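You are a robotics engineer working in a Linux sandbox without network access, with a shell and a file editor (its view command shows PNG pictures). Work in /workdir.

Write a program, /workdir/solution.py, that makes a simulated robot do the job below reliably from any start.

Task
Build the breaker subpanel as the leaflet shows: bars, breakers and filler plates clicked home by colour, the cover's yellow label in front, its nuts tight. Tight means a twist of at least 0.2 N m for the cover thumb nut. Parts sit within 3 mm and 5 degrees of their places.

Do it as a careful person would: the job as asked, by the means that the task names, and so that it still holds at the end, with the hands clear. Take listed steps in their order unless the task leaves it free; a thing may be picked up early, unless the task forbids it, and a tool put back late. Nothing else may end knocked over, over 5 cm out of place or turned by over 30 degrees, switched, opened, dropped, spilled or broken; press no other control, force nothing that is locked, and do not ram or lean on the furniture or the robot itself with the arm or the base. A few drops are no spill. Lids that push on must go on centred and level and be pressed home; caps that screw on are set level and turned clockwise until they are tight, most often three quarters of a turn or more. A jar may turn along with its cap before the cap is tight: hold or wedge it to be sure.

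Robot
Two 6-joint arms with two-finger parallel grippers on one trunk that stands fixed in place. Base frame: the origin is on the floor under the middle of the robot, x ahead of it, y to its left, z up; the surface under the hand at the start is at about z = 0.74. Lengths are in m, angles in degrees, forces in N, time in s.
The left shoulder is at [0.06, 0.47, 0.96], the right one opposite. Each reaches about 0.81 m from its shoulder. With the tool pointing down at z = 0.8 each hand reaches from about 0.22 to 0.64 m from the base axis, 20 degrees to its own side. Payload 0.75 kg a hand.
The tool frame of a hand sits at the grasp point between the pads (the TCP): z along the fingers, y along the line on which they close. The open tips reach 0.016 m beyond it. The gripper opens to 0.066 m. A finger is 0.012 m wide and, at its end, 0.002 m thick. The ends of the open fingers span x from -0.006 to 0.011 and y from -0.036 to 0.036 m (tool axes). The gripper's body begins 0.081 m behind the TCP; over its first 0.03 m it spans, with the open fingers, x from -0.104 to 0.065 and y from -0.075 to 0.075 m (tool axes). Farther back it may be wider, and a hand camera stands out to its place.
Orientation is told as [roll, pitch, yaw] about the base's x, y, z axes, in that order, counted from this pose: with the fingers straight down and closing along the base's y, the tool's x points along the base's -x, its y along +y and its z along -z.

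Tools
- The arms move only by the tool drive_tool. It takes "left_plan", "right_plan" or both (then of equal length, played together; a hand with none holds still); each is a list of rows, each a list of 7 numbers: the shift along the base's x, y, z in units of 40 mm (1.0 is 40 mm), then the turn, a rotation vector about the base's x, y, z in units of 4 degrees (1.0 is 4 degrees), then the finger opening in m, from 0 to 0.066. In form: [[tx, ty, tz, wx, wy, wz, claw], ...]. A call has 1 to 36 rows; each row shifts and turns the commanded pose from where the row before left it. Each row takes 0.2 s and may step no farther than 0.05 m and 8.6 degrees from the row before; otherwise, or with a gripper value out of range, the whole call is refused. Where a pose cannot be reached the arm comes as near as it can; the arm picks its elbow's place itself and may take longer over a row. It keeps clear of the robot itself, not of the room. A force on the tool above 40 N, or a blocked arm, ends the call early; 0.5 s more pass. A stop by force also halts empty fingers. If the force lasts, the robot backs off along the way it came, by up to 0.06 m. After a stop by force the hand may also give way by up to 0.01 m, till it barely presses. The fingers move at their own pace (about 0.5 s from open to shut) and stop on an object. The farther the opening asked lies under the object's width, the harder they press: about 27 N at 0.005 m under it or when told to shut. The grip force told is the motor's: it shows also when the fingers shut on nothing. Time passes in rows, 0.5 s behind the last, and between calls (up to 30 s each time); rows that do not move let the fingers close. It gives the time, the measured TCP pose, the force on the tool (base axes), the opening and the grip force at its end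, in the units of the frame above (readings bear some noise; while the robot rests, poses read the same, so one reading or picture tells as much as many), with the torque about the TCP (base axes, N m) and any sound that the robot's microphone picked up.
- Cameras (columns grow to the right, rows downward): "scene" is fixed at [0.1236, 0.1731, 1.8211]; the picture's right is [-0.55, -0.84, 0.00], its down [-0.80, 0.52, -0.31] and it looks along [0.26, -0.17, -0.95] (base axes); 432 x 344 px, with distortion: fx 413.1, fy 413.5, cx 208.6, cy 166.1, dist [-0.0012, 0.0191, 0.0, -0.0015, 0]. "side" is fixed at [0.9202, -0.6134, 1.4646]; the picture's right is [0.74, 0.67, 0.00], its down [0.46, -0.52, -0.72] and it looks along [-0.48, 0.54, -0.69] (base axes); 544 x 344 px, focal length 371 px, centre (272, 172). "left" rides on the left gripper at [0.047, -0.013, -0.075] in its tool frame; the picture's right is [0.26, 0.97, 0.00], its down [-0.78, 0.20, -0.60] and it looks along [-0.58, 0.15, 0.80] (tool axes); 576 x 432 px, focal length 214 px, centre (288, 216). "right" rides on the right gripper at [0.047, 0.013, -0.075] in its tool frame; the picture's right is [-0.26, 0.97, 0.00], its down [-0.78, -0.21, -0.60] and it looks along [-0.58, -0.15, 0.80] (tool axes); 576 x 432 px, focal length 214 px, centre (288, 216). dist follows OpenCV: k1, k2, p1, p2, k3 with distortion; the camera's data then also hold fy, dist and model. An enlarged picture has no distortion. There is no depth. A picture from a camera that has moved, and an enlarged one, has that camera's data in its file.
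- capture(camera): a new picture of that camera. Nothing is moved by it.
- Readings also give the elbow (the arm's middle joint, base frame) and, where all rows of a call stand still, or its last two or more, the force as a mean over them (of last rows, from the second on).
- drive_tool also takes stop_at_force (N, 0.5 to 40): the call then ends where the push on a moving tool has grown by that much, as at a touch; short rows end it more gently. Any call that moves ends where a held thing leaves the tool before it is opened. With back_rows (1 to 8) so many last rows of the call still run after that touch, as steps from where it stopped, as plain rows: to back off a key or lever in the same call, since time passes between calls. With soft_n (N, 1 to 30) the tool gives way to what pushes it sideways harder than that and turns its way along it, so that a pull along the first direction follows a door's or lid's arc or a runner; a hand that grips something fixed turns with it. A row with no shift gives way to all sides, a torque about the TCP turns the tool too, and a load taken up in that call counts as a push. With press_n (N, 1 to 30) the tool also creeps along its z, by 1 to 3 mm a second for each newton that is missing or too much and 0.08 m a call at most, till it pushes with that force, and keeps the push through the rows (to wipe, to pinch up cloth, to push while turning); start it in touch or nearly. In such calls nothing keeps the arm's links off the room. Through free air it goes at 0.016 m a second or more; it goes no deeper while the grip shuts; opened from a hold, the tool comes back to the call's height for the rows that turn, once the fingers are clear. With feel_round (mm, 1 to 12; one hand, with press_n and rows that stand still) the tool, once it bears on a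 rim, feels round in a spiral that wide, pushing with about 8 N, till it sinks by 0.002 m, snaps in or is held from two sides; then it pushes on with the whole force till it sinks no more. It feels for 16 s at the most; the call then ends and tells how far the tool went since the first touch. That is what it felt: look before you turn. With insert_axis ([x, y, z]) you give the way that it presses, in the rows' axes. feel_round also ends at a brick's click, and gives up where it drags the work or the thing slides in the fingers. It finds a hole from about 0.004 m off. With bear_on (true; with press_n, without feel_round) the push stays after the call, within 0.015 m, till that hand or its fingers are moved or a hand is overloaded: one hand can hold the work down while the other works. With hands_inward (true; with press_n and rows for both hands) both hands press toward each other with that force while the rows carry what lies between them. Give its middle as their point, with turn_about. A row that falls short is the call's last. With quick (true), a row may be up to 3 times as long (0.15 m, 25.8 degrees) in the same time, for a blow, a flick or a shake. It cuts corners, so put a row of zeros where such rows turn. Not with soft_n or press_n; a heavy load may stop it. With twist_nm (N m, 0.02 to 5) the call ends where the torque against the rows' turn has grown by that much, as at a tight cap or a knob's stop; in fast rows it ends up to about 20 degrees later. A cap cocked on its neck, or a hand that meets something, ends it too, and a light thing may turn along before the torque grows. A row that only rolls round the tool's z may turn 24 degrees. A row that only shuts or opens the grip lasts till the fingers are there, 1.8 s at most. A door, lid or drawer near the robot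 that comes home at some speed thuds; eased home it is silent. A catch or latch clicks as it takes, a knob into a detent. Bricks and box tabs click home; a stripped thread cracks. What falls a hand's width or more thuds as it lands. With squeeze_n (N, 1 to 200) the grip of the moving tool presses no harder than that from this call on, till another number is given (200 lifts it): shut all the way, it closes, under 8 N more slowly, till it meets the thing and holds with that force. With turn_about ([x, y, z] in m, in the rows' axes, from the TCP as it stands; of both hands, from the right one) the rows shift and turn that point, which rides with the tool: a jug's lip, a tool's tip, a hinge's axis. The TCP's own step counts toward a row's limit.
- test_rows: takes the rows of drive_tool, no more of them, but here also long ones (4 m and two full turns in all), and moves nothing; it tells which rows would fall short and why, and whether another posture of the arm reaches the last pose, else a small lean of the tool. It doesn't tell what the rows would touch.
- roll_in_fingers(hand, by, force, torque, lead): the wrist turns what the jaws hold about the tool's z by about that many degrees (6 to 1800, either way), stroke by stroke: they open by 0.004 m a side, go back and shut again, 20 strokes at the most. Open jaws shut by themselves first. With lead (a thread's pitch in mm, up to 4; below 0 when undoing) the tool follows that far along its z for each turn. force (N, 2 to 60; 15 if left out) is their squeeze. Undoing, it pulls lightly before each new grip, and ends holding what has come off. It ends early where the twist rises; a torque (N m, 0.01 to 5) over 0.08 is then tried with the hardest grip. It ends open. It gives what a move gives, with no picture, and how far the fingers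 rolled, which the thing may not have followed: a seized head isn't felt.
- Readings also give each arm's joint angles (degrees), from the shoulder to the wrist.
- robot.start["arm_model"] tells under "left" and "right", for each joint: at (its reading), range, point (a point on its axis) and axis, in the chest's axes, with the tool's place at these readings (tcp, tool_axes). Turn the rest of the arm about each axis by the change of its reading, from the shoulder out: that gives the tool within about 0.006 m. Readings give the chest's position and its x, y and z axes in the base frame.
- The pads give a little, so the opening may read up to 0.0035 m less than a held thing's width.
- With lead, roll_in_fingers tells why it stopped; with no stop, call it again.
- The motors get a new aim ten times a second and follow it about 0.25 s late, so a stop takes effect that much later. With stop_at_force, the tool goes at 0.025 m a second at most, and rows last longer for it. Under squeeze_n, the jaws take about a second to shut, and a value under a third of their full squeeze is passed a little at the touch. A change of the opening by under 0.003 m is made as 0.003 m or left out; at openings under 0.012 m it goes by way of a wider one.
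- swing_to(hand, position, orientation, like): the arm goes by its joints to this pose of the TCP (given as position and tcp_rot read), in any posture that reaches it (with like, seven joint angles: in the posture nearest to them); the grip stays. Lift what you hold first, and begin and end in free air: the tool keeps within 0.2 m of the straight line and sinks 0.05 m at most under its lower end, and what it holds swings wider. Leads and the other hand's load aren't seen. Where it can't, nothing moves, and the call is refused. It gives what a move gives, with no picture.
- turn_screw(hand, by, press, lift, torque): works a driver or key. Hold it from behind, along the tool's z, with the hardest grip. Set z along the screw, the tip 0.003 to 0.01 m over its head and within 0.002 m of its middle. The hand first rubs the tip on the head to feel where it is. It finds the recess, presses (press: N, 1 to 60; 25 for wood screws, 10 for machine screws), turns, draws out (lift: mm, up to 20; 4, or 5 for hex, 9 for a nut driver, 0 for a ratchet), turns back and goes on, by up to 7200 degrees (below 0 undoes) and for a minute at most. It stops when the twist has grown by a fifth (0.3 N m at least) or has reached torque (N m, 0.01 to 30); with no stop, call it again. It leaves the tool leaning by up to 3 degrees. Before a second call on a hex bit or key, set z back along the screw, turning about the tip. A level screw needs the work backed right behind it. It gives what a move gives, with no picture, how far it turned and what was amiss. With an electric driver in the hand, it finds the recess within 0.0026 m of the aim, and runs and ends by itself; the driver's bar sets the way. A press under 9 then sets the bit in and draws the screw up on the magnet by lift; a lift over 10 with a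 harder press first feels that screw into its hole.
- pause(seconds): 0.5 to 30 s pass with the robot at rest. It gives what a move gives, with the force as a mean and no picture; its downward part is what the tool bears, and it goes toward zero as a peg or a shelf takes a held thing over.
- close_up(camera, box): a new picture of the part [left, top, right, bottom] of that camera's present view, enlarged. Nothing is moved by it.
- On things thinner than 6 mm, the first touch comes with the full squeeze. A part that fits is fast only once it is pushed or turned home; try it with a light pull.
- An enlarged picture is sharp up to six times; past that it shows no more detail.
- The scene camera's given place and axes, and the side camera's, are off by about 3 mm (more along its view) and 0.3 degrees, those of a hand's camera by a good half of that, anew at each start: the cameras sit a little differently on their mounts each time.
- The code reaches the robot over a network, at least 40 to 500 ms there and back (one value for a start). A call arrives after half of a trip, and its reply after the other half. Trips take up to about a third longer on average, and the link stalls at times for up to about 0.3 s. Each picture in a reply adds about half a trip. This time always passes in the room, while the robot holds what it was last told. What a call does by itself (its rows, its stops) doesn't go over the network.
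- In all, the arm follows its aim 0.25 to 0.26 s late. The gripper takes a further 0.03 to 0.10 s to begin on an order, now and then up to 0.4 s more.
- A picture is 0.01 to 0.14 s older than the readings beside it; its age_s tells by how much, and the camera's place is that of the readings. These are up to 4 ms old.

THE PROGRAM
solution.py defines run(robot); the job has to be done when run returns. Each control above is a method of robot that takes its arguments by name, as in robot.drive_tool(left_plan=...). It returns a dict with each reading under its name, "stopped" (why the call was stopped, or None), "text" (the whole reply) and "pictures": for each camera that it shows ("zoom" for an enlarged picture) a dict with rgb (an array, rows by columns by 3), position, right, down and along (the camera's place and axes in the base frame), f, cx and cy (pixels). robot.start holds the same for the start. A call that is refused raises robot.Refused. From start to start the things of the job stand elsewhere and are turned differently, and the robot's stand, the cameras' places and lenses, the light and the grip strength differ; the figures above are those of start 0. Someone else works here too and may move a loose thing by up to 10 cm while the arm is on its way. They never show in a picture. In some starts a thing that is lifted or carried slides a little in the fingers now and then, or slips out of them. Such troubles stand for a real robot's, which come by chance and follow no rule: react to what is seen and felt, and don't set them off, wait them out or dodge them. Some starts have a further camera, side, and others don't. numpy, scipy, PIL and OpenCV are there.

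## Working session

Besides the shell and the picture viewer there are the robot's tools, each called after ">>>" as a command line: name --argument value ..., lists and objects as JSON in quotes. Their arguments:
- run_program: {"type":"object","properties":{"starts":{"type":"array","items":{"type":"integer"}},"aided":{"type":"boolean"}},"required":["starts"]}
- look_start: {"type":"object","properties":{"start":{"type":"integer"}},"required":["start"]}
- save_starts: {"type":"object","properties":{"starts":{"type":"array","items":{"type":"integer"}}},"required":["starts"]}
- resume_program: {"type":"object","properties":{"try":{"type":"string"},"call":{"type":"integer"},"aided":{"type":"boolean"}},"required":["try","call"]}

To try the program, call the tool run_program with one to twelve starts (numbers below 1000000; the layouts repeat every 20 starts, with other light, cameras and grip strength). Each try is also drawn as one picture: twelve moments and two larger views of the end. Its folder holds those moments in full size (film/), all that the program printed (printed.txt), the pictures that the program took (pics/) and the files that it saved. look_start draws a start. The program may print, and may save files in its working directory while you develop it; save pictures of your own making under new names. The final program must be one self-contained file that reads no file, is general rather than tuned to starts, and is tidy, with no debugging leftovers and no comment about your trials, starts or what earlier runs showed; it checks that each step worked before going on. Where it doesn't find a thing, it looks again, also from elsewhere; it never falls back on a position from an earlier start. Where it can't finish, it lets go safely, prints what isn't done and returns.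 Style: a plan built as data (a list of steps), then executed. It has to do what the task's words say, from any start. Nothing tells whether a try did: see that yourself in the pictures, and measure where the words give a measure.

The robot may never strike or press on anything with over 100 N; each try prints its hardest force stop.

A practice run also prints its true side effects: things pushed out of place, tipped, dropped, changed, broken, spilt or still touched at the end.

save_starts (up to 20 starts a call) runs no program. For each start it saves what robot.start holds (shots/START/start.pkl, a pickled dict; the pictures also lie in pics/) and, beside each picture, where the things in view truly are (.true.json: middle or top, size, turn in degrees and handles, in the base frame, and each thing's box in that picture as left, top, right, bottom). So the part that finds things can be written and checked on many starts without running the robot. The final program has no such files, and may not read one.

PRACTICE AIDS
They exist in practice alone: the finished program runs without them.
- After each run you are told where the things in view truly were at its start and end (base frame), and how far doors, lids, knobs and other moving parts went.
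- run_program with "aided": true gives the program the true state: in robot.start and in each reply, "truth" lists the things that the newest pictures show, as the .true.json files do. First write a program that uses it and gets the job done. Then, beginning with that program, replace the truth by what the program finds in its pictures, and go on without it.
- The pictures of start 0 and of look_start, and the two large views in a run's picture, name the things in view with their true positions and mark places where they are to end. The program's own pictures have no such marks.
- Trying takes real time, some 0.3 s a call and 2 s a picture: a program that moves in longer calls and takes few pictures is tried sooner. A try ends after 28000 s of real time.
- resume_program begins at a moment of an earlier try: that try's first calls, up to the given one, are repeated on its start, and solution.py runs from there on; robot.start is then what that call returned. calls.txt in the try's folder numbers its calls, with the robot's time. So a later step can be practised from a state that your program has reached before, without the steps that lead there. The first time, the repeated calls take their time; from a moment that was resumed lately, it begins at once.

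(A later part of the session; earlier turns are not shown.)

```bash
cd /workdir; cat src/i_job.py
```

```text
# ---------------------------------------------------------------- the plan

Step = namedtuple("Step", "action kind colour place")


def seat(x, y, z):
    return pose(np.array([x, y, z]) * MM)


PLAN = [
    Step("click", "bar", "white", seat(0, HOLDER, HOLDER_FLOOR + 1)),
    Step("click", "bar", "green", seat(0, -HOLDER, HOLDER_FLOOR + 1)),
    Step("click", "main", "yellow", seat(ROW, 2.5 * PITCH, PAN + 1)),
    *[Step("click", "breaker", colour, seat(ROW, (1 - k) * PITCH, PAN + 1))
      for k, colour in enumerate(["red", "red", "green", "blue"])],
    *[Step("click", "breaker", colour, seat(-ROW, (3 - k) * PITCH, PAN + 1))
      for k, colour in enumerate(["blue", "red", "blue", "green", "red", "blue"])],
    Step("lay", "cover", "steel", seat(0, 0, RIM)),
    *[Step(action, "nut", "silver", seat(i * STUD[0], j * STUD[1], RIM + SHEET + 1))
      for i in BOTH for j in BOTH for action in ("start", "tighten")],
    *[Step("click", "filler", "orange", seat(i * ROW, -3 * PITCH, RIM + SHEET - 4)) for i in (1, -1)],
]

# How high over its seat a part first meets its guides, how far it keeps off its neighbour till then,
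# under which height it has entered them, and the height that the hand aims at (mm).
ENTRY = {"bar": (6, 0, 3, -2), "main": (10, 0, 7, -2), "breaker": (10, 5, 7, -2), "nut": (14, 0, 8.3, 1),
         "filler": (6, 4, 3, -2)}
# Where the left hand looks from, to learn its offsets and to search the bench: place, lean and heading.
CALIBRATION = [((-0.14, 0.06, 0.16), 5, -20), ((-0.06, 0.12, 0.15), 25, -80), ((-0.1, 0.03, 0.15), 35, 5)]
LOOKOUTS = [((-0.12, 0.3, 0.2), 0, 0), ((-0.14, 0.05, 0.2), 0, -20)]
WEIGHTS, ELBOW_ROOM = {"cover": 4.0}, 0.14
ATTEMPTS, PATIENCE = 30, 10
PUSHES = (4, 8, 12, 15, 18, 21, 24, 27, 30, 30)
THREAD, THREAD_TURNS, BEARING_TWIST, TIGHT_TWIST = 0.8, 6, 0.15, 0.2


# ---------------------------------------------------------------- the job

class Setback(Exception):
    """Something has gone wrong that a new look may mend."""


def leaning(place, lean, towards):
    """A tool pose whose fingers point down, tilted by `lean` towards a heading."""
    return pose(place, turn(Z, towards) @ turn(Y, -lean) @ DOWN)


def resting(part):
    """How far the pose of a part at rest may be off."""
    spin = 0 if part.kind == "nut" else 3
    return freedom(4, [5, 5, spin], part.T) if part.tumbled else freedom([3, 3, 1], [0.4, 0.4, spin])


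def spiral(radius):
    """Level offsets that wind out to this radius in two turns, and end in the middle again."""
    return [turn(Z, 45 * k) @ X * radius * (k % 17) / 16 for k in range(1, 18)]


class Job:
    def __init__(self, robot):
        self.overview = Overview(robot, "scene")
        self.hands = [Hand(robot, side, self.overview.base) for side in ("left", "right")]
        self.parts, self.refuted, self.parked, self.taught = [], [], set(), set()
        self.cover_play = np.eye(4)  # how the cover lies off its place; the fillers go by it
        self.troubles = Setback, robot.Refused, np.linalg.LinAlgError
        self.kit = [(step.kind, step.colour) for step in PLAN if step.action != "tighten"]

    # ------------------------------------------------ knowing where things are

    def relief(self, without=None):
        return Relief([part for part in self.parts if part is not without], self.overview.base)

    def fingers(self):
        return [pair for hand in self.hands for pair in placed(finger_model(hand.width), hand.tool)]

    def landmarks(self, without=None):
        return BOX + [solid.moved(T) for solid, T in solids_of(p for p in self.parts if p.home and p is not without)]

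    def scenery(self, without):
        return placed(BOX + BENCH, np.eye(4)) + self.fingers() + solids_of(p for p in self.parts if p is not without)

    def park(self, hand):
        if hand not in self.parked:
            outward = 55 if hand.side == "left" else -55
            place = hand.chain.shoulder + turn(Z, outward) @ X * 0.24 + Z * 0.06
            hand.travel(hand.root @ leaning(place, 0, outward), self.relief())
            self.parked.add(hand)

    def begin(self):
        for hand in self.hands:
            self.park(hand)
        if not any(self.overview.find_box() for _ in range(3)):
            raise Setback("the box is not to be seen")
        for hand in self.hands:
            hand.base = self.overview.base
        self.take_stock()

    def take_stock(self):
        """Checks with the fixed camera that the loose parts are where they were, and finds those that are not."""
        for hand in self.hands:
            self.park(hand)
        loose = [part for part in self.parts if not part.home]
        if self.parts:
            slid = self.overview.follow(self.landmarks(), placed(BENCH, np.eye(4)) + solids_of(loose))
            for hand in self.hands:
                hand.unsettle(max(slid / MM, 1))
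            if slid > 3 * MM:
                self.taught.clear()
        views = self.overview.tiles()
        for part in [part for part in loose if not still_there(views, part, self.parts)]:
            self.lose(part)
        known = list(self.parts)  #dev
        self.search(views, self.last_seen())
        keep_stock(self, views, known, lacking(self.kit, known))  #dev

    def last_seen(self):
        """The places at which parts were lost most lately, each with the part's kind."""
        places = []
        for part in self.refuted[:-5:-1]:
            if all(kind != part.kind or np.linalg.norm(place - part.middle[:2]) > 0.03 for kind, place in places):
                places.append((part.kind, part.middle[:2]))
        return places

    def search(self, views, places):
        found = survey(views, self.kit, self.parts, self.refuted, places, self.overview.base)
        note("stock: searched", lacking(self.kit, self.parts)[:3], "found", [(str(p), "T" if p.tumbled else "LU"[int(p.upright)], p.middle / MM) for p in found][:3], "have", len(self.parts + found))  #dev
        self.parts += found

    def search_all_over(self, step):
        """Looks for a step's missing part in every nook with the fixed camera, and then with the hands' cameras."""
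        self.take_stock()
        if not self.spare(step):
            grid = product(*[np.arange(low + NEAR / 2, high, 2 * NEAR) for low, high in SEARCHED])
            self.search(self.overview.tiles(), [(step.kind, np.array(place)) for place in grid])
        for hand, lookout in product(self.hands, LOOKOUTS):
            if not self.spare(step):
                self.call(hand)
                self.search([self.look_from(hand, *lookout)[0]], self.last_seen())

    def spare(self, step):
        return [part for part in self.parts if not part.home and (part.kind, part.colour) == (step.kind, step.colour)]

    def lose(self, part, reason=""):
        """Forgets a part that is not where it was thought to be, and gives the setback."""
        self.parts.remove(part)
        self.refuted.append(part)
        return Setback(reason)

    def other(self, hand):
        return self.hands[hand is self.hands[0]]

    def call(self, hand):
        """Gets the other arm out of the way. At its first call, the hand learns its offsets from looks at the box."""
        self.park(self.other(hand))
        self.parked.discard(hand)
        if hand not in self.taught:
            sights = 0
            for lookout in CALIBRATION * 2:
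                sights += self.look_from(hand, *lookout)[1]
                if sights == len(CALIBRATION):
                    self.taught.add(hand)
                    return
            raise Setback(f"the {hand.side} hand does not see the box")

    def look_from(self, hand, place, lean, towards):
        mirror, hand.opening = 1 if hand.side == "left" else -1, WIDEST
        T = leaning(np.multiply(place, (1, mirror, 1)), lean, towards * mirror)
        while hand.stretch(T) > 0.575:
            T = shifted(T, unit(apply(hand.root, hand.chain.shoulder) - T[:3, 3]) * [0.01, 0.01, 0])
        hand.travel(T, self.relief())
        return self.look(hand)

    def look(self, hand, part=None, held=None):
        """A picture from the hand, placed by the box and what is fitted in it; and whether that was seen well."""
        if held is not None:
            part.T = hand.tool @ held
        view = hand.picture()
        others = placed(BENCH, np.eye(4)) + self.fingers() + solids_of(p for p in self.parts if not p.home or p is part)
        placed_well = hand.register(view, self.landmarks(part), others)
        keep(view, hand, self.parts, part)  #dev
        return view, placed_well

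    def sight(self, hand, part, free, least=0.85):
        """Looks at a part that lies still, and corrects its pose. Tells whether it is about where it was thought."""
        view, _ = self.look(hand)
        found = fit([view], part.solids, part.T, free, self.scenery(part), part.middle, 4)
        likeness = resemblance(view, Part(part.kind, part.colour, found.T), self.scenery(part))
        note("sight", part, "share %.2f n %d like %.2f" % (found.share, found.count, likeness), gap(part.T, found.T)[:3] / MM, np.degrees(gap(part.T, found.T)[3:]))  #dev
        keep(None, hand, [Part(part.kind, part.colour, found.T)], None); truly(hand, part)  #dev
        if found.share + likeness < least or found.count < 12:
            return False
        part.T = found.T
        return True

    def in_hand(self, hand, part, held):
        """Looks at the part between the fingers and gives its pose in the tool's frame."""
        view, placed_well = self.look(hand, part, held)
        if over_box(part.middle) and not placed_well:
            hand.unsettle(8)
            view, placed_well = self.look(hand, part, held)
            if not placed_well:
                raise Setback("the box is not where it was")
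        snug, slid = [fit([view], part.solids, hand.tool @ held, free, self.scenery(part), apply(hand.tool, TIP), 4)
                      for free in (freedom(2, 2), freedom(4, 9))]
        found = slid if slid.share > snug.share + 0.1 else snug
        g = gap(hand.tool @ held, found.T)  #dev
        note("in hand share %.2f %.2f n %d" % (snug.share, slid.share, found.count), g[:3] / MM, np.degrees(g[3:]), "at", Part(part.kind, part.colour, found.T).middle / MM, "tilt %.0f" % degrees_apart(found.T[:3, 2], Z), "w %.1f" % hand.width)  #dev
        keep(None, hand, [Part(part.kind, part.colour, found.T)], None); truly(hand, part)  #dev
        return inv(hand.tool) @ found.T if found.share > 0.35 else held

    # ------------------------------------------------ moving parts

    def way(self, part, goal, most, giver=None):
        relief = self.relief(part)
        return route(Stop(part, part.T, relief, giver=giver), [Stop(part, goal, relief)], self.hands, most)

    def choose(self, step):
        """The part for this step that is easiest to bring there, and the first hop of its route."""
        spare = sorted(self.spare(step), key=lambda part: (not part.upright, np.linalg.norm(part.middle[:2] - (-0.17, 0))))
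        spare = [part for part in spare if over_box(part.middle)] or spare
        ways = [(*self.way(part, step.place, 1), part) for part in spare]
        for part in spare:
            if min(way[0] for way in ways) > (26 if part is spare[0] else 1000):
                ways.append((*self.way(part, step.place, 4), part))
        cost, hop, part = min(ways, key=lambda way: way[0])
        if hop is None:
            part, hop = self.unblock(spare)
        note("\nHOP", part, "T" if part.tumbled else "UL"[not part.upright], "cost %.0f" % cost, hop.hand.side, "w", hop.grasp.width, "lean %.0f %.0f" % tuple(degrees_apart((T @ hop.grasp.T)[:3, 2], -Z) for T in (hop.start, hop.end)), hop.start[:3, 3] / MM, hop.end[:3, 3] / MM, "t", hop.hand.reading["clock"])  #dev
        return part, hop

    def unblock(self, parts):
        """One of these parts, else the nearest of their neighbours, with any hop that takes it to a free place."""
        pairs = [(np.linalg.norm(other.middle - part.middle), part, other) for part in parts for other in self.parts
                 if not other.home]
        for distance, part, other in sorted(pairs, key=lambda pair: pair[0]):
            if distance < ELBOW_ROOM:
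                relief = self.relief(other)
                ends = [stop for stop in free_stops(other, relief) if np.linalg.norm(stop.middle - part.middle) > ELBOW_ROOM]
                more_grasps = rescue_grasps(part.kind, part.colour) if other is part else ()
                hop = route(Stop(other, other.T, relief), ends, self.hands, 1, more_grasps)[1]
                if hop:
                    return other, hop
        raise self.lose(parts[0], "no hand gets to it")

    def grasp(self, part, hop):
        """Shuts the fingers on the part, and gives its pose in the tool's frame, or None if they have missed it."""
        hand, grasp = hop.hand, hop.grasp
        held = inv(grasp.T) @ grasp.taking @ inv(hand.tool) @ part.T
        hand.grip(0)
        note("gripped %.1f" % hand.width, "expected", grasp.width)  #dev
        if not -3.5 < hand.width - grasp.width < 1.6 + grasp.tilt / 10:
            hand.grip(grasp.opening)
            return None
        held[1, 3] = inv(grasp.T)[1, 3]
        hand.burden, part.tumbled = WEIGHTS.get(part.kind, 0.0), False
        return held

    def fetch(self, part, hop):
        """Takes the part up, and gives its pose in the tool's frame."""
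        hand, grasp, part.T = hop.hand, hop.grasp, hop.start
        if hop.stop.giver and self.other(hand) not in self.taught:
            self.call(self.other(hand))
        self.call(hand)
        hand.opening, rise = grasp.opening, lifted(part, hop.start)
        hand.travel(shifted(part.T @ grasp.taking, rise), self.relief())
        if part.tumbled:
            self.sight(hand, part, resting(part))
        hand.glide(shifted(part.T @ grasp.taking, Z * 0.028))
        if not self.sight(hand, part, resting(part), 1.2):
            raise self.lose(part, "it is not as it seemed")
        if not hand.land(part.T @ grasp.taking):
            raise Setback("the fingers do not get to it")
        held = self.grasp(part, hop)
        if held is None:
            raise self.lose(part, "the fingers have missed it")
        hand.glide(shifted(hand.tool, rise))
        self.check_grip(part, hop, held)
        return held

    def lift(self, part, hand, held):
        hand.ease()
        hand.glide(shifted(hand.tool, lifted(part, hand.tool @ held, 0.005)))

    def check_grip(self, part, hop, held):
        part.T = hop.hand.tool @ held
        if hop.hand.width < hop.grasp.width - 4:
            note("slip at", part.T[:3, 3] / MM)  #dev
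            raise self.lose(part, "it has slipped out")

    def bring(self, part, hop, held, above):
        """Carries the part to a pose above its destination and looks how it sits in the fingers."""
        hand, level = hop.hand, above[2, 3] - hop.end[2, 3]
        hover = shifted(above, lifted(part, hop.end) - Z * level) @ inv(held)
< truncated lines 296-325 >
...part))] if part.kind == "cover" else free_stops(part, self.relief(part))
        _, end = min((stop.best(hop.hand, hop.grasp, True) for stop in stops), key=lambda way: way[0])
        self.lift(part, hop.hand, held)
        self.set_down(part, hop._replace(end=hop.start if end is None else end), held)

    def hand_over(self, part, hop, held, goal):
        """Passes a lying bar to the other hand, which takes it from its top. Gives that hand's hop and hold."""
        giver = hop.hand
        giver.travel(hop.end @ inv(held), self.relief(part), apply(held, part.corners))
        self.check_grip(part, hop, held)
        held = self.in_hand(giver, part, held)
        part.T = giver.tool @ held
        onward = self.way(part, goal, 3, giver)[1]
        if onward is None:
            raise Setback("the other hand does not get to it")
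        taker, grasp, part.T = onward.hand, onward.grasp, onward.start
        note("OVER", taker.side, "lean %.0f" % degrees_apart(grasp.T[:3, 2], -Z), onward.end[:3, 3] / MM, np.degrees(giver.joints), np.degrees(taker.inverse(part.T @ grasp.T)))  #dev
        self.parked.discard(taker)
        taker.opening = grasp.width + 18
        taker.travel(part.T @ grasp.T @ pose(-Z * 0.06), self.relief(part))
        taker.glide(part.T @ grasp.T @ pose(-Z * 0.025))
        self.sight(taker, part, freedom(2, 2))
        taker.glide(part.T @ grasp.T)
        note("taker off", gap(part.T @ grasp.T, taker.tool)[:3] / MM)  #dev
        held = self.grasp(part, onward)
        if held is None:
            taker.glide(taker.tool @ pose(-Z * 0.06))
            self.park(taker)
            raise Setback("the other hand has missed it")
        giver.grip(hop.grasp.width + 14)
        giver.glide(giver.tool @ pose(-Z * 0.06))
        self.park(giver)
        return onward, held

    def move(self, part, hop, goal, finish=None):
        """Makes one hop towards the goal. If it fails with the part still in the fingers, the part is set down."""
        hop.hand.shunned[hop.grasp] += 3
        held = self.fetch(part, hop)
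        try:
            if hop.stop.giver:
                hop, held = self.hand_over(part, hop, held, goal)
            (finish if hop.stop.T is goal else self.set_down)(part, hop, held)
        except self.troubles:
            if hop.hand.opening == 0 and hop.hand.width > hop.grasp.width - 4:
                self.put_aside(part, hop, held)
            raise
        hop.hand.shunned[hop.grasp] = 0
        self.rise(hop.hand)

    # ------------------------------------------------ fitting parts

    def insert(self, part, hop, held, radii):
        """Lowers the part into its guides, feeling round in a spiral of each radius (mm) in turn if it sticks."""
        hand, goal = hop.hand, hop.end
        entry, aside, entered, aim = np.array(ENTRY[part.kind]) * MM
        above, low = shifted(goal, (0, -aside, entry + 0.018)), shifted(goal, Z * aim)
        for radius in radii:
            held = self.bring(part, hop, held, above)
            hand.land(shifted(goal, Z * (entry + 3 * MM)) @ inv(held), (1.4, 1.4, 2.8))
            hand.glide(low @ inv(held), step=0.005, free=False)
            note("lowered", gap(goal, hand.tool @ held)[:3] / MM, np.degrees(gap(goal, hand.tool @ held)[3:]))  #dev
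            if radius and (hand.tool @ held)[2, 3] - goal[2, 3] > entered:
                hand.glide(*[shifted(low, offset) @ inv(held) for offset in spiral(radius * MM)], free=False)
                note("wiggled", gap(goal, hand.tool @ held)[:3] / MM)  #dev
            self.check_grip(part, hop, held)
            if part.T[2, 3] - goal[2, 3] < entered:
                return held
            self.lift(part, hand, held)
        raise Setback("it does not go in")

    def press_home(self, part, hop, held):
        hand = hop.hand
        hand.sounds = ""
        for _ in range(2):
            held = self.insert(part, hop, held, (3, 4, 5, 6))
            if hand.press(apply(hand.tool, TIP), PUSHES):
                break
            self.lift(part, hand, held)
        else:
            raise Setback("it does not click home")
        self.leave(hand, hop.grasp.release)
        part.T = hop.end; self.sight(hand, part, freedom(2, 2))  #dev
        note("RESULT", part, gap(hop.end, part.T)[:3] / MM, np.degrees(gap(hop.end, part.T)[3:]))  #dev
        part.home, part.T = True, hop.end

    def set_on_stud(self, nut, hop, held):
        """A nut that misses its stud tips in the fingers, so it gets one try for each grip."""
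        hand, rest = hop.hand, shifted(hop.end, Z * THREAD * THREAD_TURNS * MM)
        self.insert(nut, hop, held, [0])
        self.leave(hand, hop.grasp.release)
        nut.T = rest
        seen = self.sight(hand, nut, freedom(2, [2, 2, 0]))
        level = seen and np.linalg.norm(nut.T[:3, 3] - rest[:3, 3]) < 4.5 * MM
        note("RESULT", nut, gap(hop.end, nut.T)[:3] / MM, np.degrees(gap(hop.end, nut.T)[3:]))  #dev
        nut.home, nut.T = level, rest
        if not level:
            hand.land(rest @ inv(held))
            hand.grip(0)
            self.check_grip(nut, hop, held)
            raise Setback("it does not sit level on its stud")

    def perch(self, cover):
        """The hop that lays the cover on the breakers' toggles, where both hands reach its ribs."""
        relief = self.relief(cover)
        ends = [Stop(cover, seat(-33, y, PAN + 69.4), relief, -y / 20) for y in (0, -15, -30, -40, -48)]
        hop = route(Stop(cover, cover.T, relief), ends, self.hands, 1)[1]
        if hop is None:
            raise Setback("no hand gets to it")
        note("\nHOP cover", hop.hand.side, "lean %.0f" % degrees_apart(hop.grasp.T[:3, 2], -Z), hop.end[:3, 3] / MM, hop.hand.reading["clock"])  #dev
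        return hop

    def take_ribs(self, cover, goal):
        """Brings both hands down astride the cover's ribs. Gives each one's pose in the cover's frame."""
        holds = {}
        for hand, side in zip(self.hands, (1, -1)):
            if hand not in self.taught:
                self.call(hand)
            options = [seat(0, side * RIB, 0) @ grasp.T for grasp in grasps("rib")]
            holds[hand] = min(options, key=lambda T: strain(hand, shifted(cover.T @ T, Z * 0.03)) + strain(hand, goal @ T))
        for hand, hold in sorted(holds.items(), key=lambda item: item[0] in self.parked):
            self.parked.discard(hand)
            hand.opening = 28
            hand.travel(shifted(cover.T @ hold, Z * 0.03), self.relief())
            if not self.sight(hand, cover, freedom(2, [1.5, 1.5, 1])):
                raise self.lose(cover, "it is not where it was")
        for hand, hold in holds.items():
            if not hand.land(cover.T @ hold, 2):
                raise Setback("the fingers do not get to it")
        return holds

    def carry(self, cover, held, *poses, step=0.006):
        """Both hands carry the cover through these poses. Gives the height at which its higher end then is."""
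        path = waypoints([cover.T, *poses], step)
        drive({hand: hand.ahead(eased([hand.inverse(T @ inv(held[hand])) for T in path]), False) for hand in held})
        note("carried", [gap(poses[-1], hand.tool @ held[hand])[:3] / MM for hand in held], [hand.width for hand in held])  #dev
        if min(hand.width for hand in held) < 8:
            cover.T = between(*[hand.tool @ held[hand] for hand in held], 0.5)
            raise self.lose(cover, "it has slipped out")
        cover.T = poses[-1]
        return max(apply(hand.tool @ held[hand], Y * side * RIB * MM)[2] for hand, side in zip(held, (1, -1)))

    def lower_cover(self, cover, goal):
        """Both hands take the cover by its ribs and lower it over the studs and the breakers."""
        holds = self.take_ribs(cover, goal)
        held = {hand: inv(hand.tool) @ cover.T for hand in holds}
        above, low, seated = shifted(goal, Z * 0.036), shifted(goal, -Z * 3 * MM), goal[2, 3] + 5 * MM
        for hand in holds:
            hand.grip(0)
            hand.burden, held[hand][1, 3] = WEIGHTS["cover"] / 2, inv(holds[hand])[1, 3]
        try:
            for attempt in range(3):
                self.carry(cover, held, shifted(cover.T, Z * (above[2, 3] - cover.T[2, 3])), above)
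                for hand in held:
                    with suppress(Setback):
                        held[hand] = self.in_hand(hand, cover, held[hand])
                cover.T = above
                if (self.carry(cover, held, low, step=0.004) < seated
                        or self.carry(cover, held, *[shifted(low, offset) for offset in spiral(4 * MM)]) < seated):
                    break
            cover.T = between(*[hand.tool @ held[hand] for hand in held], 0.5)
        finally:
            for hand in held:
                hand.burden = 0.0
                hand.ease()
                hand.grip(28)
        seen = []
        for hand in held:
            hand.glide(shifted(hand.tool, Z * 0.04))
            if self.sight(hand, cover, freedom(2, 1)):
                seen.append(gap(goal, cover.T))
            note("RESULT", cover, gap(goal, cover.T)[:3] / MM, np.degrees(gap(goal, cover.T)[3:]))  #dev
        if seen and np.abs(apply(cover.T, cover.corners) - apply(goal, cover.corners)).max() < 5 * MM:
            cover.home, cover.tumbled, cover.T = True, False, nudged(goal, np.mean(seen, 0) * [1, 1, 0, 0, 0, 1])
            self.cover_play = cover.T @ inv(goal)

    def come_to_nut(self, hand, nut, goal, grasp, yaw):
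        """Looks how high the nut sits on its stud, and brings the open fingers down round it."""
        hand.opening = grasp.width + 9
        hand.travel(shifted(turned(nut, yaw) @ grasp.T, Z * 0.028), self.relief())
        self.sight(hand, nut, freedom([0.7, 0.7, 1.5], 0))
        note("nut at", gap(goal, nut.T)[:3] / MM)  #dev
        nut.T = shifted(goal, Z * np.clip(nut.T[2, 3] - goal[2, 3], 0, THREAD * THREAD_TURNS * MM))
        if not hand.land(turned(nut, yaw) @ grasp.T):
            raise Setback("the fingers do not get to it")

    def wind(self, hand, nut, grasp, yaws, twist):
        """Turns the nut through these headings, and goes back open. Tells whether the twist has ended that early."""
        path = [turned(nut, yaw) @ grasp.T for yaw in yaws]
        hand.regain_track()
        hand.grip(0)
        gripped = hand.width > grasp.width - 3.5
        done = gripped and hand.glide(*path[1:], free=False, twist_nm=twist)
        stop = hand.reading["stopped"]
        note("wind", twist, done, (apply(hand.tool, TIP) - apply(path[-1], TIP)) / MM, "w %.1f" % hand.width, hand.reading[hand.side + "_wrist_torque"][2], hand.reading["clock"])  #dev
        hand.grip(grasp.width + 9)
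        if done:
            hand.glide(*path[-2::-1], free=False)
        elif not gripped or "torque" not in stop:
            raise Setback("the fingers have lost it")
        return not done

    # ------------------------------------------------ the plan's actions: each tells whether its step is done

    def click(self, step):
        step = step._replace(place=self.cover_play @ step.place)
        part, hop = self.choose(step)
        self.move(part, hop, step.place, self.press_home)
        return part.home

    def start(self, step):
        part, hop = self.choose(step)
        self.move(part, hop, step.place, self.set_on_stud)
        return part.home

    def lay(self, step):
        cover = self.spare(step)[0]
        if not over_box(cover.middle):
            self.move(cover, self.perch(cover), step.place)
        self.lower_cover(cover, step.place)
        return cover.home

    def tighten(self, step):
        """Runs the nut down till it bears, then pulls it up till the fingers slip, which takes about 0.3 N m."""
        goal = step.place
        nut = min(self.parts, key=lambda part: np.linalg.norm(part.T[:3, 3] - goal[:3, 3]))
        _, hand, grasp, yaws = max((stroke(hand, nut, self.relief(nut)) for hand in self.hands), key=lambda way: way[0])
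        note("\nSTROKE", hand.side, yaws[0] - yaws[-1], "lean %.0f" % degrees_apart(grasp.T[:3, 2], -Z))  #dev
        self.call(hand)
        self.come_to_nut(hand, nut, goal, grasp, yaws[0])
        turns = (yaws[0] - yaws[-1]) / 360
        for _ in range(int(1.3 * THREAD_TURNS / turns) + 1):
            if self.wind(hand, nut, grasp, yaws, BEARING_TWIST):
                break
            nut.T = shifted(nut.T, -Z * min(turns * THREAD * MM, nut.T[2, 3] - goal[2, 3]))
        else:
            raise Setback("it does not come to bear")
        self.rise(hand)
        yaws = yaws[max(len(yaws) // 2 - 3, 0):][:7]
        self.come_to_nut(hand, nut, goal, grasp, yaws[0])
        if nut.T[2, 3] - goal[2, 3] > 2.5 * MM:
            raise Setback("it bears before it is down")
        for twist in (3 * TIGHT_TWIST,) * 3 + (TIGHT_TWIST,) * 3:
            if self.wind(hand, nut, grasp, yaws, twist):
                note("TIGHT", twist)  #dev
                self.rise(hand)
                return True
        raise Setback("it does not take the twist")

    # ------------------------------------------------ going through the plan

    def let_go(self, hand):
        """Lowers whatever is still between the fingers till it bears on something, opens them and lifts the hand."""
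        hand.burden = 0.0
        if hand.opening == 0:
            hand.grip(0)
            if hand.width > 3:
                tip = apply(hand.tool, TIP)
                drop = max(tip[2] - self.relief().under(tip[None], 8)[0] - 5 * MM, 0)
                hand.glide(shifted(hand.tool, -Z * drop), step=0.005, free=False, stop_at_force=8)
            self.leave(hand, min(hand.width + 12, WIDEST))
        self.rise(hand)

    def do(self, step):
        """Gets a step done, hop by hop, with a new look after each setback. Tells whether it is done."""
        setbacks = Counter()
        for _ in range(ATTEMPTS):
            try:
                if step.action != "tighten" and not self.spare(step):
                    self.search_all_over(step)
                    if not self.spare(step):
                        return False
                if getattr(self, step.action)(step):
                    return True
            except self.troubles as trouble:
                print(f"{step.colour} {step.kind}: {trouble}")
                for hand in self.hands:
                    self.let_go(hand)
                self.take_stock()
                setbacks[str(trouble)] += 1
                if setbacks[str(trouble)] == PATIENCE:
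                    break
        return False


def run(robot):
    job, steps = Job(robot), list(PLAN)
    try:
        job.begin()
        while steps and job.do(steps[0]):
            del steps[0]
    except job.troubles as trouble:
        print(f"Stopped: {trouble}")
    for hand in job.hands:
        with suppress(*job.troubles):
            job.let_go(hand)
            job.park(hand)
    for step in steps:
        print(f"Not done: {step.action} the {step.colour} {step.kind}")
```

```bash
cd /workdir; sed -n 292,330p src/i_job.py; cat src/g_hand.py
```

```text
    def bring(self, part, hop, held, above):
        """Carries the part to a pose above its destination and looks how it sits in the fingers."""
        hand, level = hop.hand, above[2, 3] - hop.end[2, 3]
        hover = shifted(above, lifted(part, hop.end) - Z * level) @ inv(held)
        hand.travel(hover, self.relief(part), apply(held, part.corners))
        self.check_grip(part, hop, held)
        hand.glide(above @ inv(held))
        self.check_grip(part, hop, held)
        return self.in_hand(hand, part, held)

    def leave(self, hand, opening):
        hand.burden = 0.0
        hand.ease()
        hand.grip(opening)
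        hand.glide(shifted(hand.tool, Z * 0.028), step=0.01)

    def rise(self, hand):
        height = apply(hand.tool, TIP)[2]
        if height < CARRY:
            hand.glide(shifted(hand.tool, Z * (CARRY + 0.01 - height)))

    def set_down(self, part, hop, held):
        hand = hop.hand
        held = self.bring(part, hop, held, shifted(hop.end, Z * 0.02))
        hand.glide(shifted(hop.end, -Z * MM) @ inv(held), step=0.007, free=False)
        note("set", gap(hop.end, hand.tool @ held)[:3] / MM)  #dev
        self.leave(hand, hop.grasp.release)
        part.T = hop.end
        if not self.sight(hand, part, resting(part)):
            raise Setback("it does not stand as it was put")

    def put_aside(self, part, hop, held):
        """Sets a part down that can't go where it should."""
        stops = [Stop(part, hop.start, self.relief(part))] if part.kind == "cover" else free_stops(part, self.relief(part))
        _, end = min((stop.best(hop.hand, hop.grasp, True) for stop in stops), key=lambda way: way[0])
        self.lift(part, hop.hand, held)
        self.set_down(part, hop._replace(end=hop.start if end is None else end), held)

    def hand_over(self, part, hop, held, goal):


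# ---------------------------------------------------------------- one hand: moves and looks in the box's frame

WIDEST = 66.0
PLAY = np.radians([0.11, 0.81, 0.37, 0.15, 0.19, 0.18])
STIFFNESS, ARM_WEIGHT = np.array([72.0, 280, 410, 25, 140, 20]), 11.8
DOUBT = np.concatenate([np.array([8, 8, 5]) * MM, np.radians([1.2, 0.4, 0.6, 2.5, 2, 2.5]),
                        np.array([1.2, 1.2, 2.5]) * MM, np.radians([0.2] * 3)])
LEFT_OVER = np.concatenate([np.full(3, 0.7 * MM), np.radians([0.15] * 3)])


def moved_to(point, origin):
    """Takes a twist about the origin to the same twist about the point."""
    M = np.eye(6)
    M[:3, 3:] = np.cross(np.eye(3), point - origin).T
    return M


def both(R):
    return np.kron(np.eye(2), R[:3, :3])


def own(twist):
    return nudged(np.eye(4), twist)


def eased(path):
    """The postures of a path after its first, slowing down into the last."""
    return [*path[1:-1], *[path[-2] + (path[-1] - path[-2]) * share for share in (0.6, 0.9, 1)]]


def waypoints(poses, step):
    """Poses along the straight ways through these, at most a step or 8 degrees apart."""
    path = [poses[0]]
    for start, end in zip(poses, poses[1:]):
        way = gap(start, end)
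        rows = int(max(np.linalg.norm(way[:3]) / step, np.degrees(np.linalg.norm(way[3:])) / 8)) + 1
        path += [between(start, end, (i + 1) / rows) for i in range(rows)]
    return path


def drive(moves, **options):
    """Drives one hand or both through their joints' aims, a row for each (more where the step is long)."""
    plans = {hand.side + "_plan": [] for hand in moves}
    for aims in zip(*moves.values()):
        steps = []
        for hand, q in zip(moves, aims):
            last, hand.aim, hand.aimed = hand.aim, hand.command(q), q
            steps.append(gap(last, hand.aim) / np.repeat([0.04, np.radians(4)], 3))
        parts = int(max(max(np.linalg.norm(step[:3]) / 1.22, np.linalg.norm(step[3:]) / 2.14) for step in steps)) + 1
        for hand, plan, step in zip(moves, plans.values(), steps):
            plan += [[*(step / parts).tolist(), hand.opening * MM]] * parts
    for first in range(0, len(plan), 36):
        reading = hand.robot.drive_tool(**{name: plan[first:first + 36] for name, plan in plans.items()}, **options)
        if reading.get("heard") or reading["stopped"] or "out of reach" in reading["text"]: note("   heard/stopped", reading.get("heard"), reading["stopped"], [l[:150] for l in reading['text'].splitlines() if 'reach' in l])  #dev
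        for hand in moves:
            hand.reading, hand.sounds = reading, hand.sounds + str(reading.get("heard") or "")
            hand.tracked &= "out of reach" not in reading["text"]
            if reading["stopped"]:
                hand.lose_track()
        if reading["stopped"]:
            return False
    return True


class Hand:
    """An arm with what its camera has taught about it: offsets of its base, its joints and the camera's mount."""

    def __init__(self, robot, side, base):
        self.robot, self.side, self.base = robot, side, base
        self.chain = Chain(robot.start, side)
        self.reading = robot.start
        self.lens = inv(self.told) @ View(robot.start["pictures"][side]).told
        self.error, self.covariance, self.rest = np.zeros(len(DOUBT)), np.diag(DOUBT ** 2), np.eye(4)
        self.opening, self.sounds, self.burden, self.bias = WIDEST, "", 0.0, np.zeros(6)
        self.shunned = Counter()
        self.lose_track()

    @property
    def told(self):
        axes = Rotation.from_euler("xyz", self.reading[self.side + "_tcp_rot"], degrees=True).as_matrix()
        return pose(self.reading[self.side + "_position"], axes @ DOWN)

    @property
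    def width(self):
        return self.reading[self.side + "_gripper_width"] / MM

    @property
    def root(self):
        return shifted(self.base, self.error[:3])

    @property
    def joints(self):
        return self.chain.inverse(self.told) + self.error[3:9]

    @property
    def tool(self):
        return self.forward(self.joints)

    @property
    def camera(self):
        return self.tool @ self.lens @ own(self.error[9:])

    def forward(self, q):
        return self.root @ self.chain.forward(q) @ self.rest

    def inverse(self, T):
        return self.chain.inverse(inv(self.root) @ T @ inv(self.rest))

    def stretch(self, T):
        return self.chain.stretch(inv(self.root) @ T)

    def jacobian(self, q, point):
        return both(self.root) @ self.chain.jacobian(q, apply(inv(self.root), point))

    # ------------------------------------------------ moving

    def command(self, q):
        """The pose to command for the joints to be aimed at these angles, in spite of their offsets and their sag."""
        tool, axes, points = self.chain.links(q)
        sag = (ARM_WEIGHT * np.cross(axes, points[3] - points) + self.burden * np.cross(axes, tool[:3, 3] - points))[:, 2]
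        return self.chain.forward(q - self.error[3:9] + sag / STIFFNESS + self.bias)

    def lose_track(self):
        """At the start and after a stop, the commanded pose can only be guessed from the readings."""
        self.aimed, self.lag, self.tracked = self.joints, np.zeros(6), False
        self.aim = self.command(self.aimed)

    def regain_track(self):
        """Commands the present aim outright: the rows' small steps don't add up exactly."""
        angles = Rotation.from_matrix(self.aim[:3, :3] @ DOWN).as_euler("xyz", degrees=True)
        try:
            self.reading = self.robot.swing_to(hand=self.side, position=self.aim[:3, 3].tolist(), orientation=angles.tolist(),
                                               like=list(self.reading[self.side + "_joint angles"]))
            self.tracked = not self.reading["stopped"]
        except self.robot.Refused:
            pass

    def ahead(self, postures, free):
        """Aims for these postures, each joint's ahead of it by its friction."""
        aims, last = [], self.joints if free else self.aimed - self.lag
        for q in postures:
            self.lag = np.clip(self.lag + 20 * (q - last), -PLAY, PLAY)
            aims.append(q + self.lag)
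            last = q
        return aims

    def play(self, postures, free=True, **options):
        """Goes through these postures. Moves that are `free` of touch teach what the joints fall short by."""
        done = drive({self: self.ahead(postures, free)}, **options)
        if done and free and self.tracked:
            short = self.aimed - self.joints
            if np.abs(short - self.lag).max() > 0.015: note('      short', np.degrees(short - self.lag), 'n', len(postures), 's %.3f' % self.stretch(self.tool), np.degrees(self.bias))  #dev
            moved = np.abs(self.lag) >= PLAY
            self.bias += 0.1 * np.clip(short - self.lag, -0.01, 0.01) * moved * (self.burden == 0)
            self.lag = np.where(moved, self.lag, np.clip(short, -PLAY, PLAY))
        return done

    def swing(self, start, end):
        """Postures on the way from one to another, joint by joint."""
        poses = [self.forward(q) for q in np.linspace(start, end, 9)]
        steps = np.array([gap(A, B) for A, B in zip(poses, poses[1:])])
        rows = 8 * max(np.linalg.norm(steps[:, :3], axis=1).max() / 0.04,
                       np.degrees(np.linalg.norm(steps[:, 3:], axis=1)).max() / 7.5)
        return np.linspace(start, end, int(rows) + 2)

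    def travel(self, T, relief, load=np.zeros((0, 3))):
        """Swings to a tool pose, in an arch if need be. `load` has the corners of what is held, in the tool's frame."""
        self.regain_track()
        points = np.vstack([*gripper_points(WIDEST), load])
        path = self.swing(self.joints, self.inverse(T))
        rooms = [relief.room(apply(self.forward(q), points), 8) for q in path[[0, -1]]]
        for degrees in range(0, 45, 3):
            arch = path - np.outer(np.sqrt(np.abs(np.sin(np.linspace(0, np.pi, len(path))))), np.radians([0, degrees, 0, 0, 0, 0]))
            if min(relief.room(apply(self.forward(q), points), 8) for q in arch) >= min(0.012, min(rooms) - 2 * MM):
                break
        return self.play(eased(arch))

    def glide(self, *poses, step=0.02, free=True, **options):
        """Goes straight through these tool poses."""
        if free and not self.tracked:
            self.regain_track()
        start = self.tool if free else self.forward(self.aimed - self.lag)
        return self.play(eased([self.inverse(T) for T in waypoints([start, *poses], step)]), free, **options)

    def land(self, T, slack=1.8):
        """Comes down on a tool pose, anew if the tips miss it by over `slack` mm: the joints can't make tiny corrections."""
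        aim = T
        for allowance in (1, 1, 1.5, 2):
            if not self.glide(aim):
                return False
            miss = apply(self.tool, TIP) - apply(T, TIP)
            note("land", miss / MM)  #dev
            if np.linalg.norm(miss / MM / slack) < allowance:
                return True
            aim = shifted(aim, -0.5 * np.clip(miss, -3 * MM, 3 * MM))
            self.glide(shifted(aim, Z * 0.02))
        return False

    def grip(self, opening):
        self.opening = opening
        drive({self: [self.aimed] * 2})

    def ease(self):
        """Takes the push off whatever the tool bears on."""
        self.lag = np.zeros(6)
        drive({self: [self.joints] * 2})

    def press(self, point, forces):
        """Pushes down at a point with one force after another, not letting it drift, till something snaps."""
        rest, trim = self.joints, np.zeros(6)
        slopes = self.jacobian(rest, point)
        for force in forces:
            aim = rest + trim - force * slopes[2] / STIFFNESS + PLAY * [0, 1, 0, 0, 0, 0]
            free = drive({self: [(self.aimed + aim) / 2, aim]})
            drift = slopes @ (self.joints - rest)
            note("press", force, drift[:3] / MM, np.degrees(drift[3:]), "F", np.array(self.reading[self.side + "_contact_force"]), self.sounds, self.reading["stopped"] or "")  #dev
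            if "snap" in self.sounds or not free:
                break
            trim -= 0.8 * np.linalg.solve(slopes, drift * [1, 1, 0, 1, 1, 1])
        return "snap" in self.sounds

    # ------------------------------------------------ looking

    def picture(self):
        return View(self.robot.capture(camera=self.side)["pictures"][self.side])

    def place(self, view):
        """Gives a picture just taken its camera's best known place."""
        view.frame = self.tool @ self.lens @ own(self.error[9:]) @ inv(self.told @ self.lens) @ view.told

    def slopes(self, about):
        """How the camera's pose (a twist about a point) changes with the offsets and with the unexplained rest."""
        camera, tool = self.camera, self.tool
        return np.hstack([np.eye(6, 3), self.jacobian(self.joints, about), moved_to(about, camera[:3, 3]) @ both(camera),
                          moved_to(about, tool[:3, 3]) @ both(tool)])

    def spread(self):
        n = len(DOUBT)
        covariance = np.diag(np.concatenate([np.zeros(n), LEFT_OVER ** 2]))
        covariance[:n, :n] = self.covariance
        return covariance

    def learn(self, slopes, off, noise):
        prior = self.spread()
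        gain = prior @ slopes.T @ np.linalg.inv(slopes @ prior @ slopes.T + noise)
        change, n = gain @ off, len(DOUBT)
        self.error, self.rest = self.error + change[:n], own(change[n:])
        self.covariance = (prior - gain @ slopes @ prior)[:n, :n]

    def unsettle(self, shift):
        """Allows for the board having slid and turned on the table: the base and the waist seem to have moved."""
        ways = np.zeros((len(DOUBT), 3))
        ways[:2, :2] = np.eye(2)
        ways[:4, 2] = np.append(np.cross(Z, apply(self.root, self.chain.shoulder)), 1) / 0.4
        self.covariance = self.covariance + ways @ ways.T * (shift * MM) ** 2

    def register(self, view, solids, others):
        """Fits the box with what is fixed in it to the picture, and learns from that where the hand truly is."""
        self.rest = np.eye(4)
        self.unsettle(0.3)
        self.place(view)
        about = view.eye + view.frame[:3, 2] * 0.15
        slopes = self.slopes(about)
        free = np.linalg.cholesky(slopes @ self.spread() @ slopes.T + np.diag((2 * LEFT_OVER) ** 2))
        found = fit([view], solids, np.eye(4), free, others, about)
        note("   look share %.2f n %d" % (found.share, found.count), (apply(found.T, about) - about) / MM)  #dev
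        good = found.share > 0.45 and found.count > 60
        if good:
            off = np.concatenate([apply(inv(found.T), about) - about, -rotvec(found.T)])
            self.learn(slopes, off, 0.3 * found.covariance)
            self.place(view)
        return good
```

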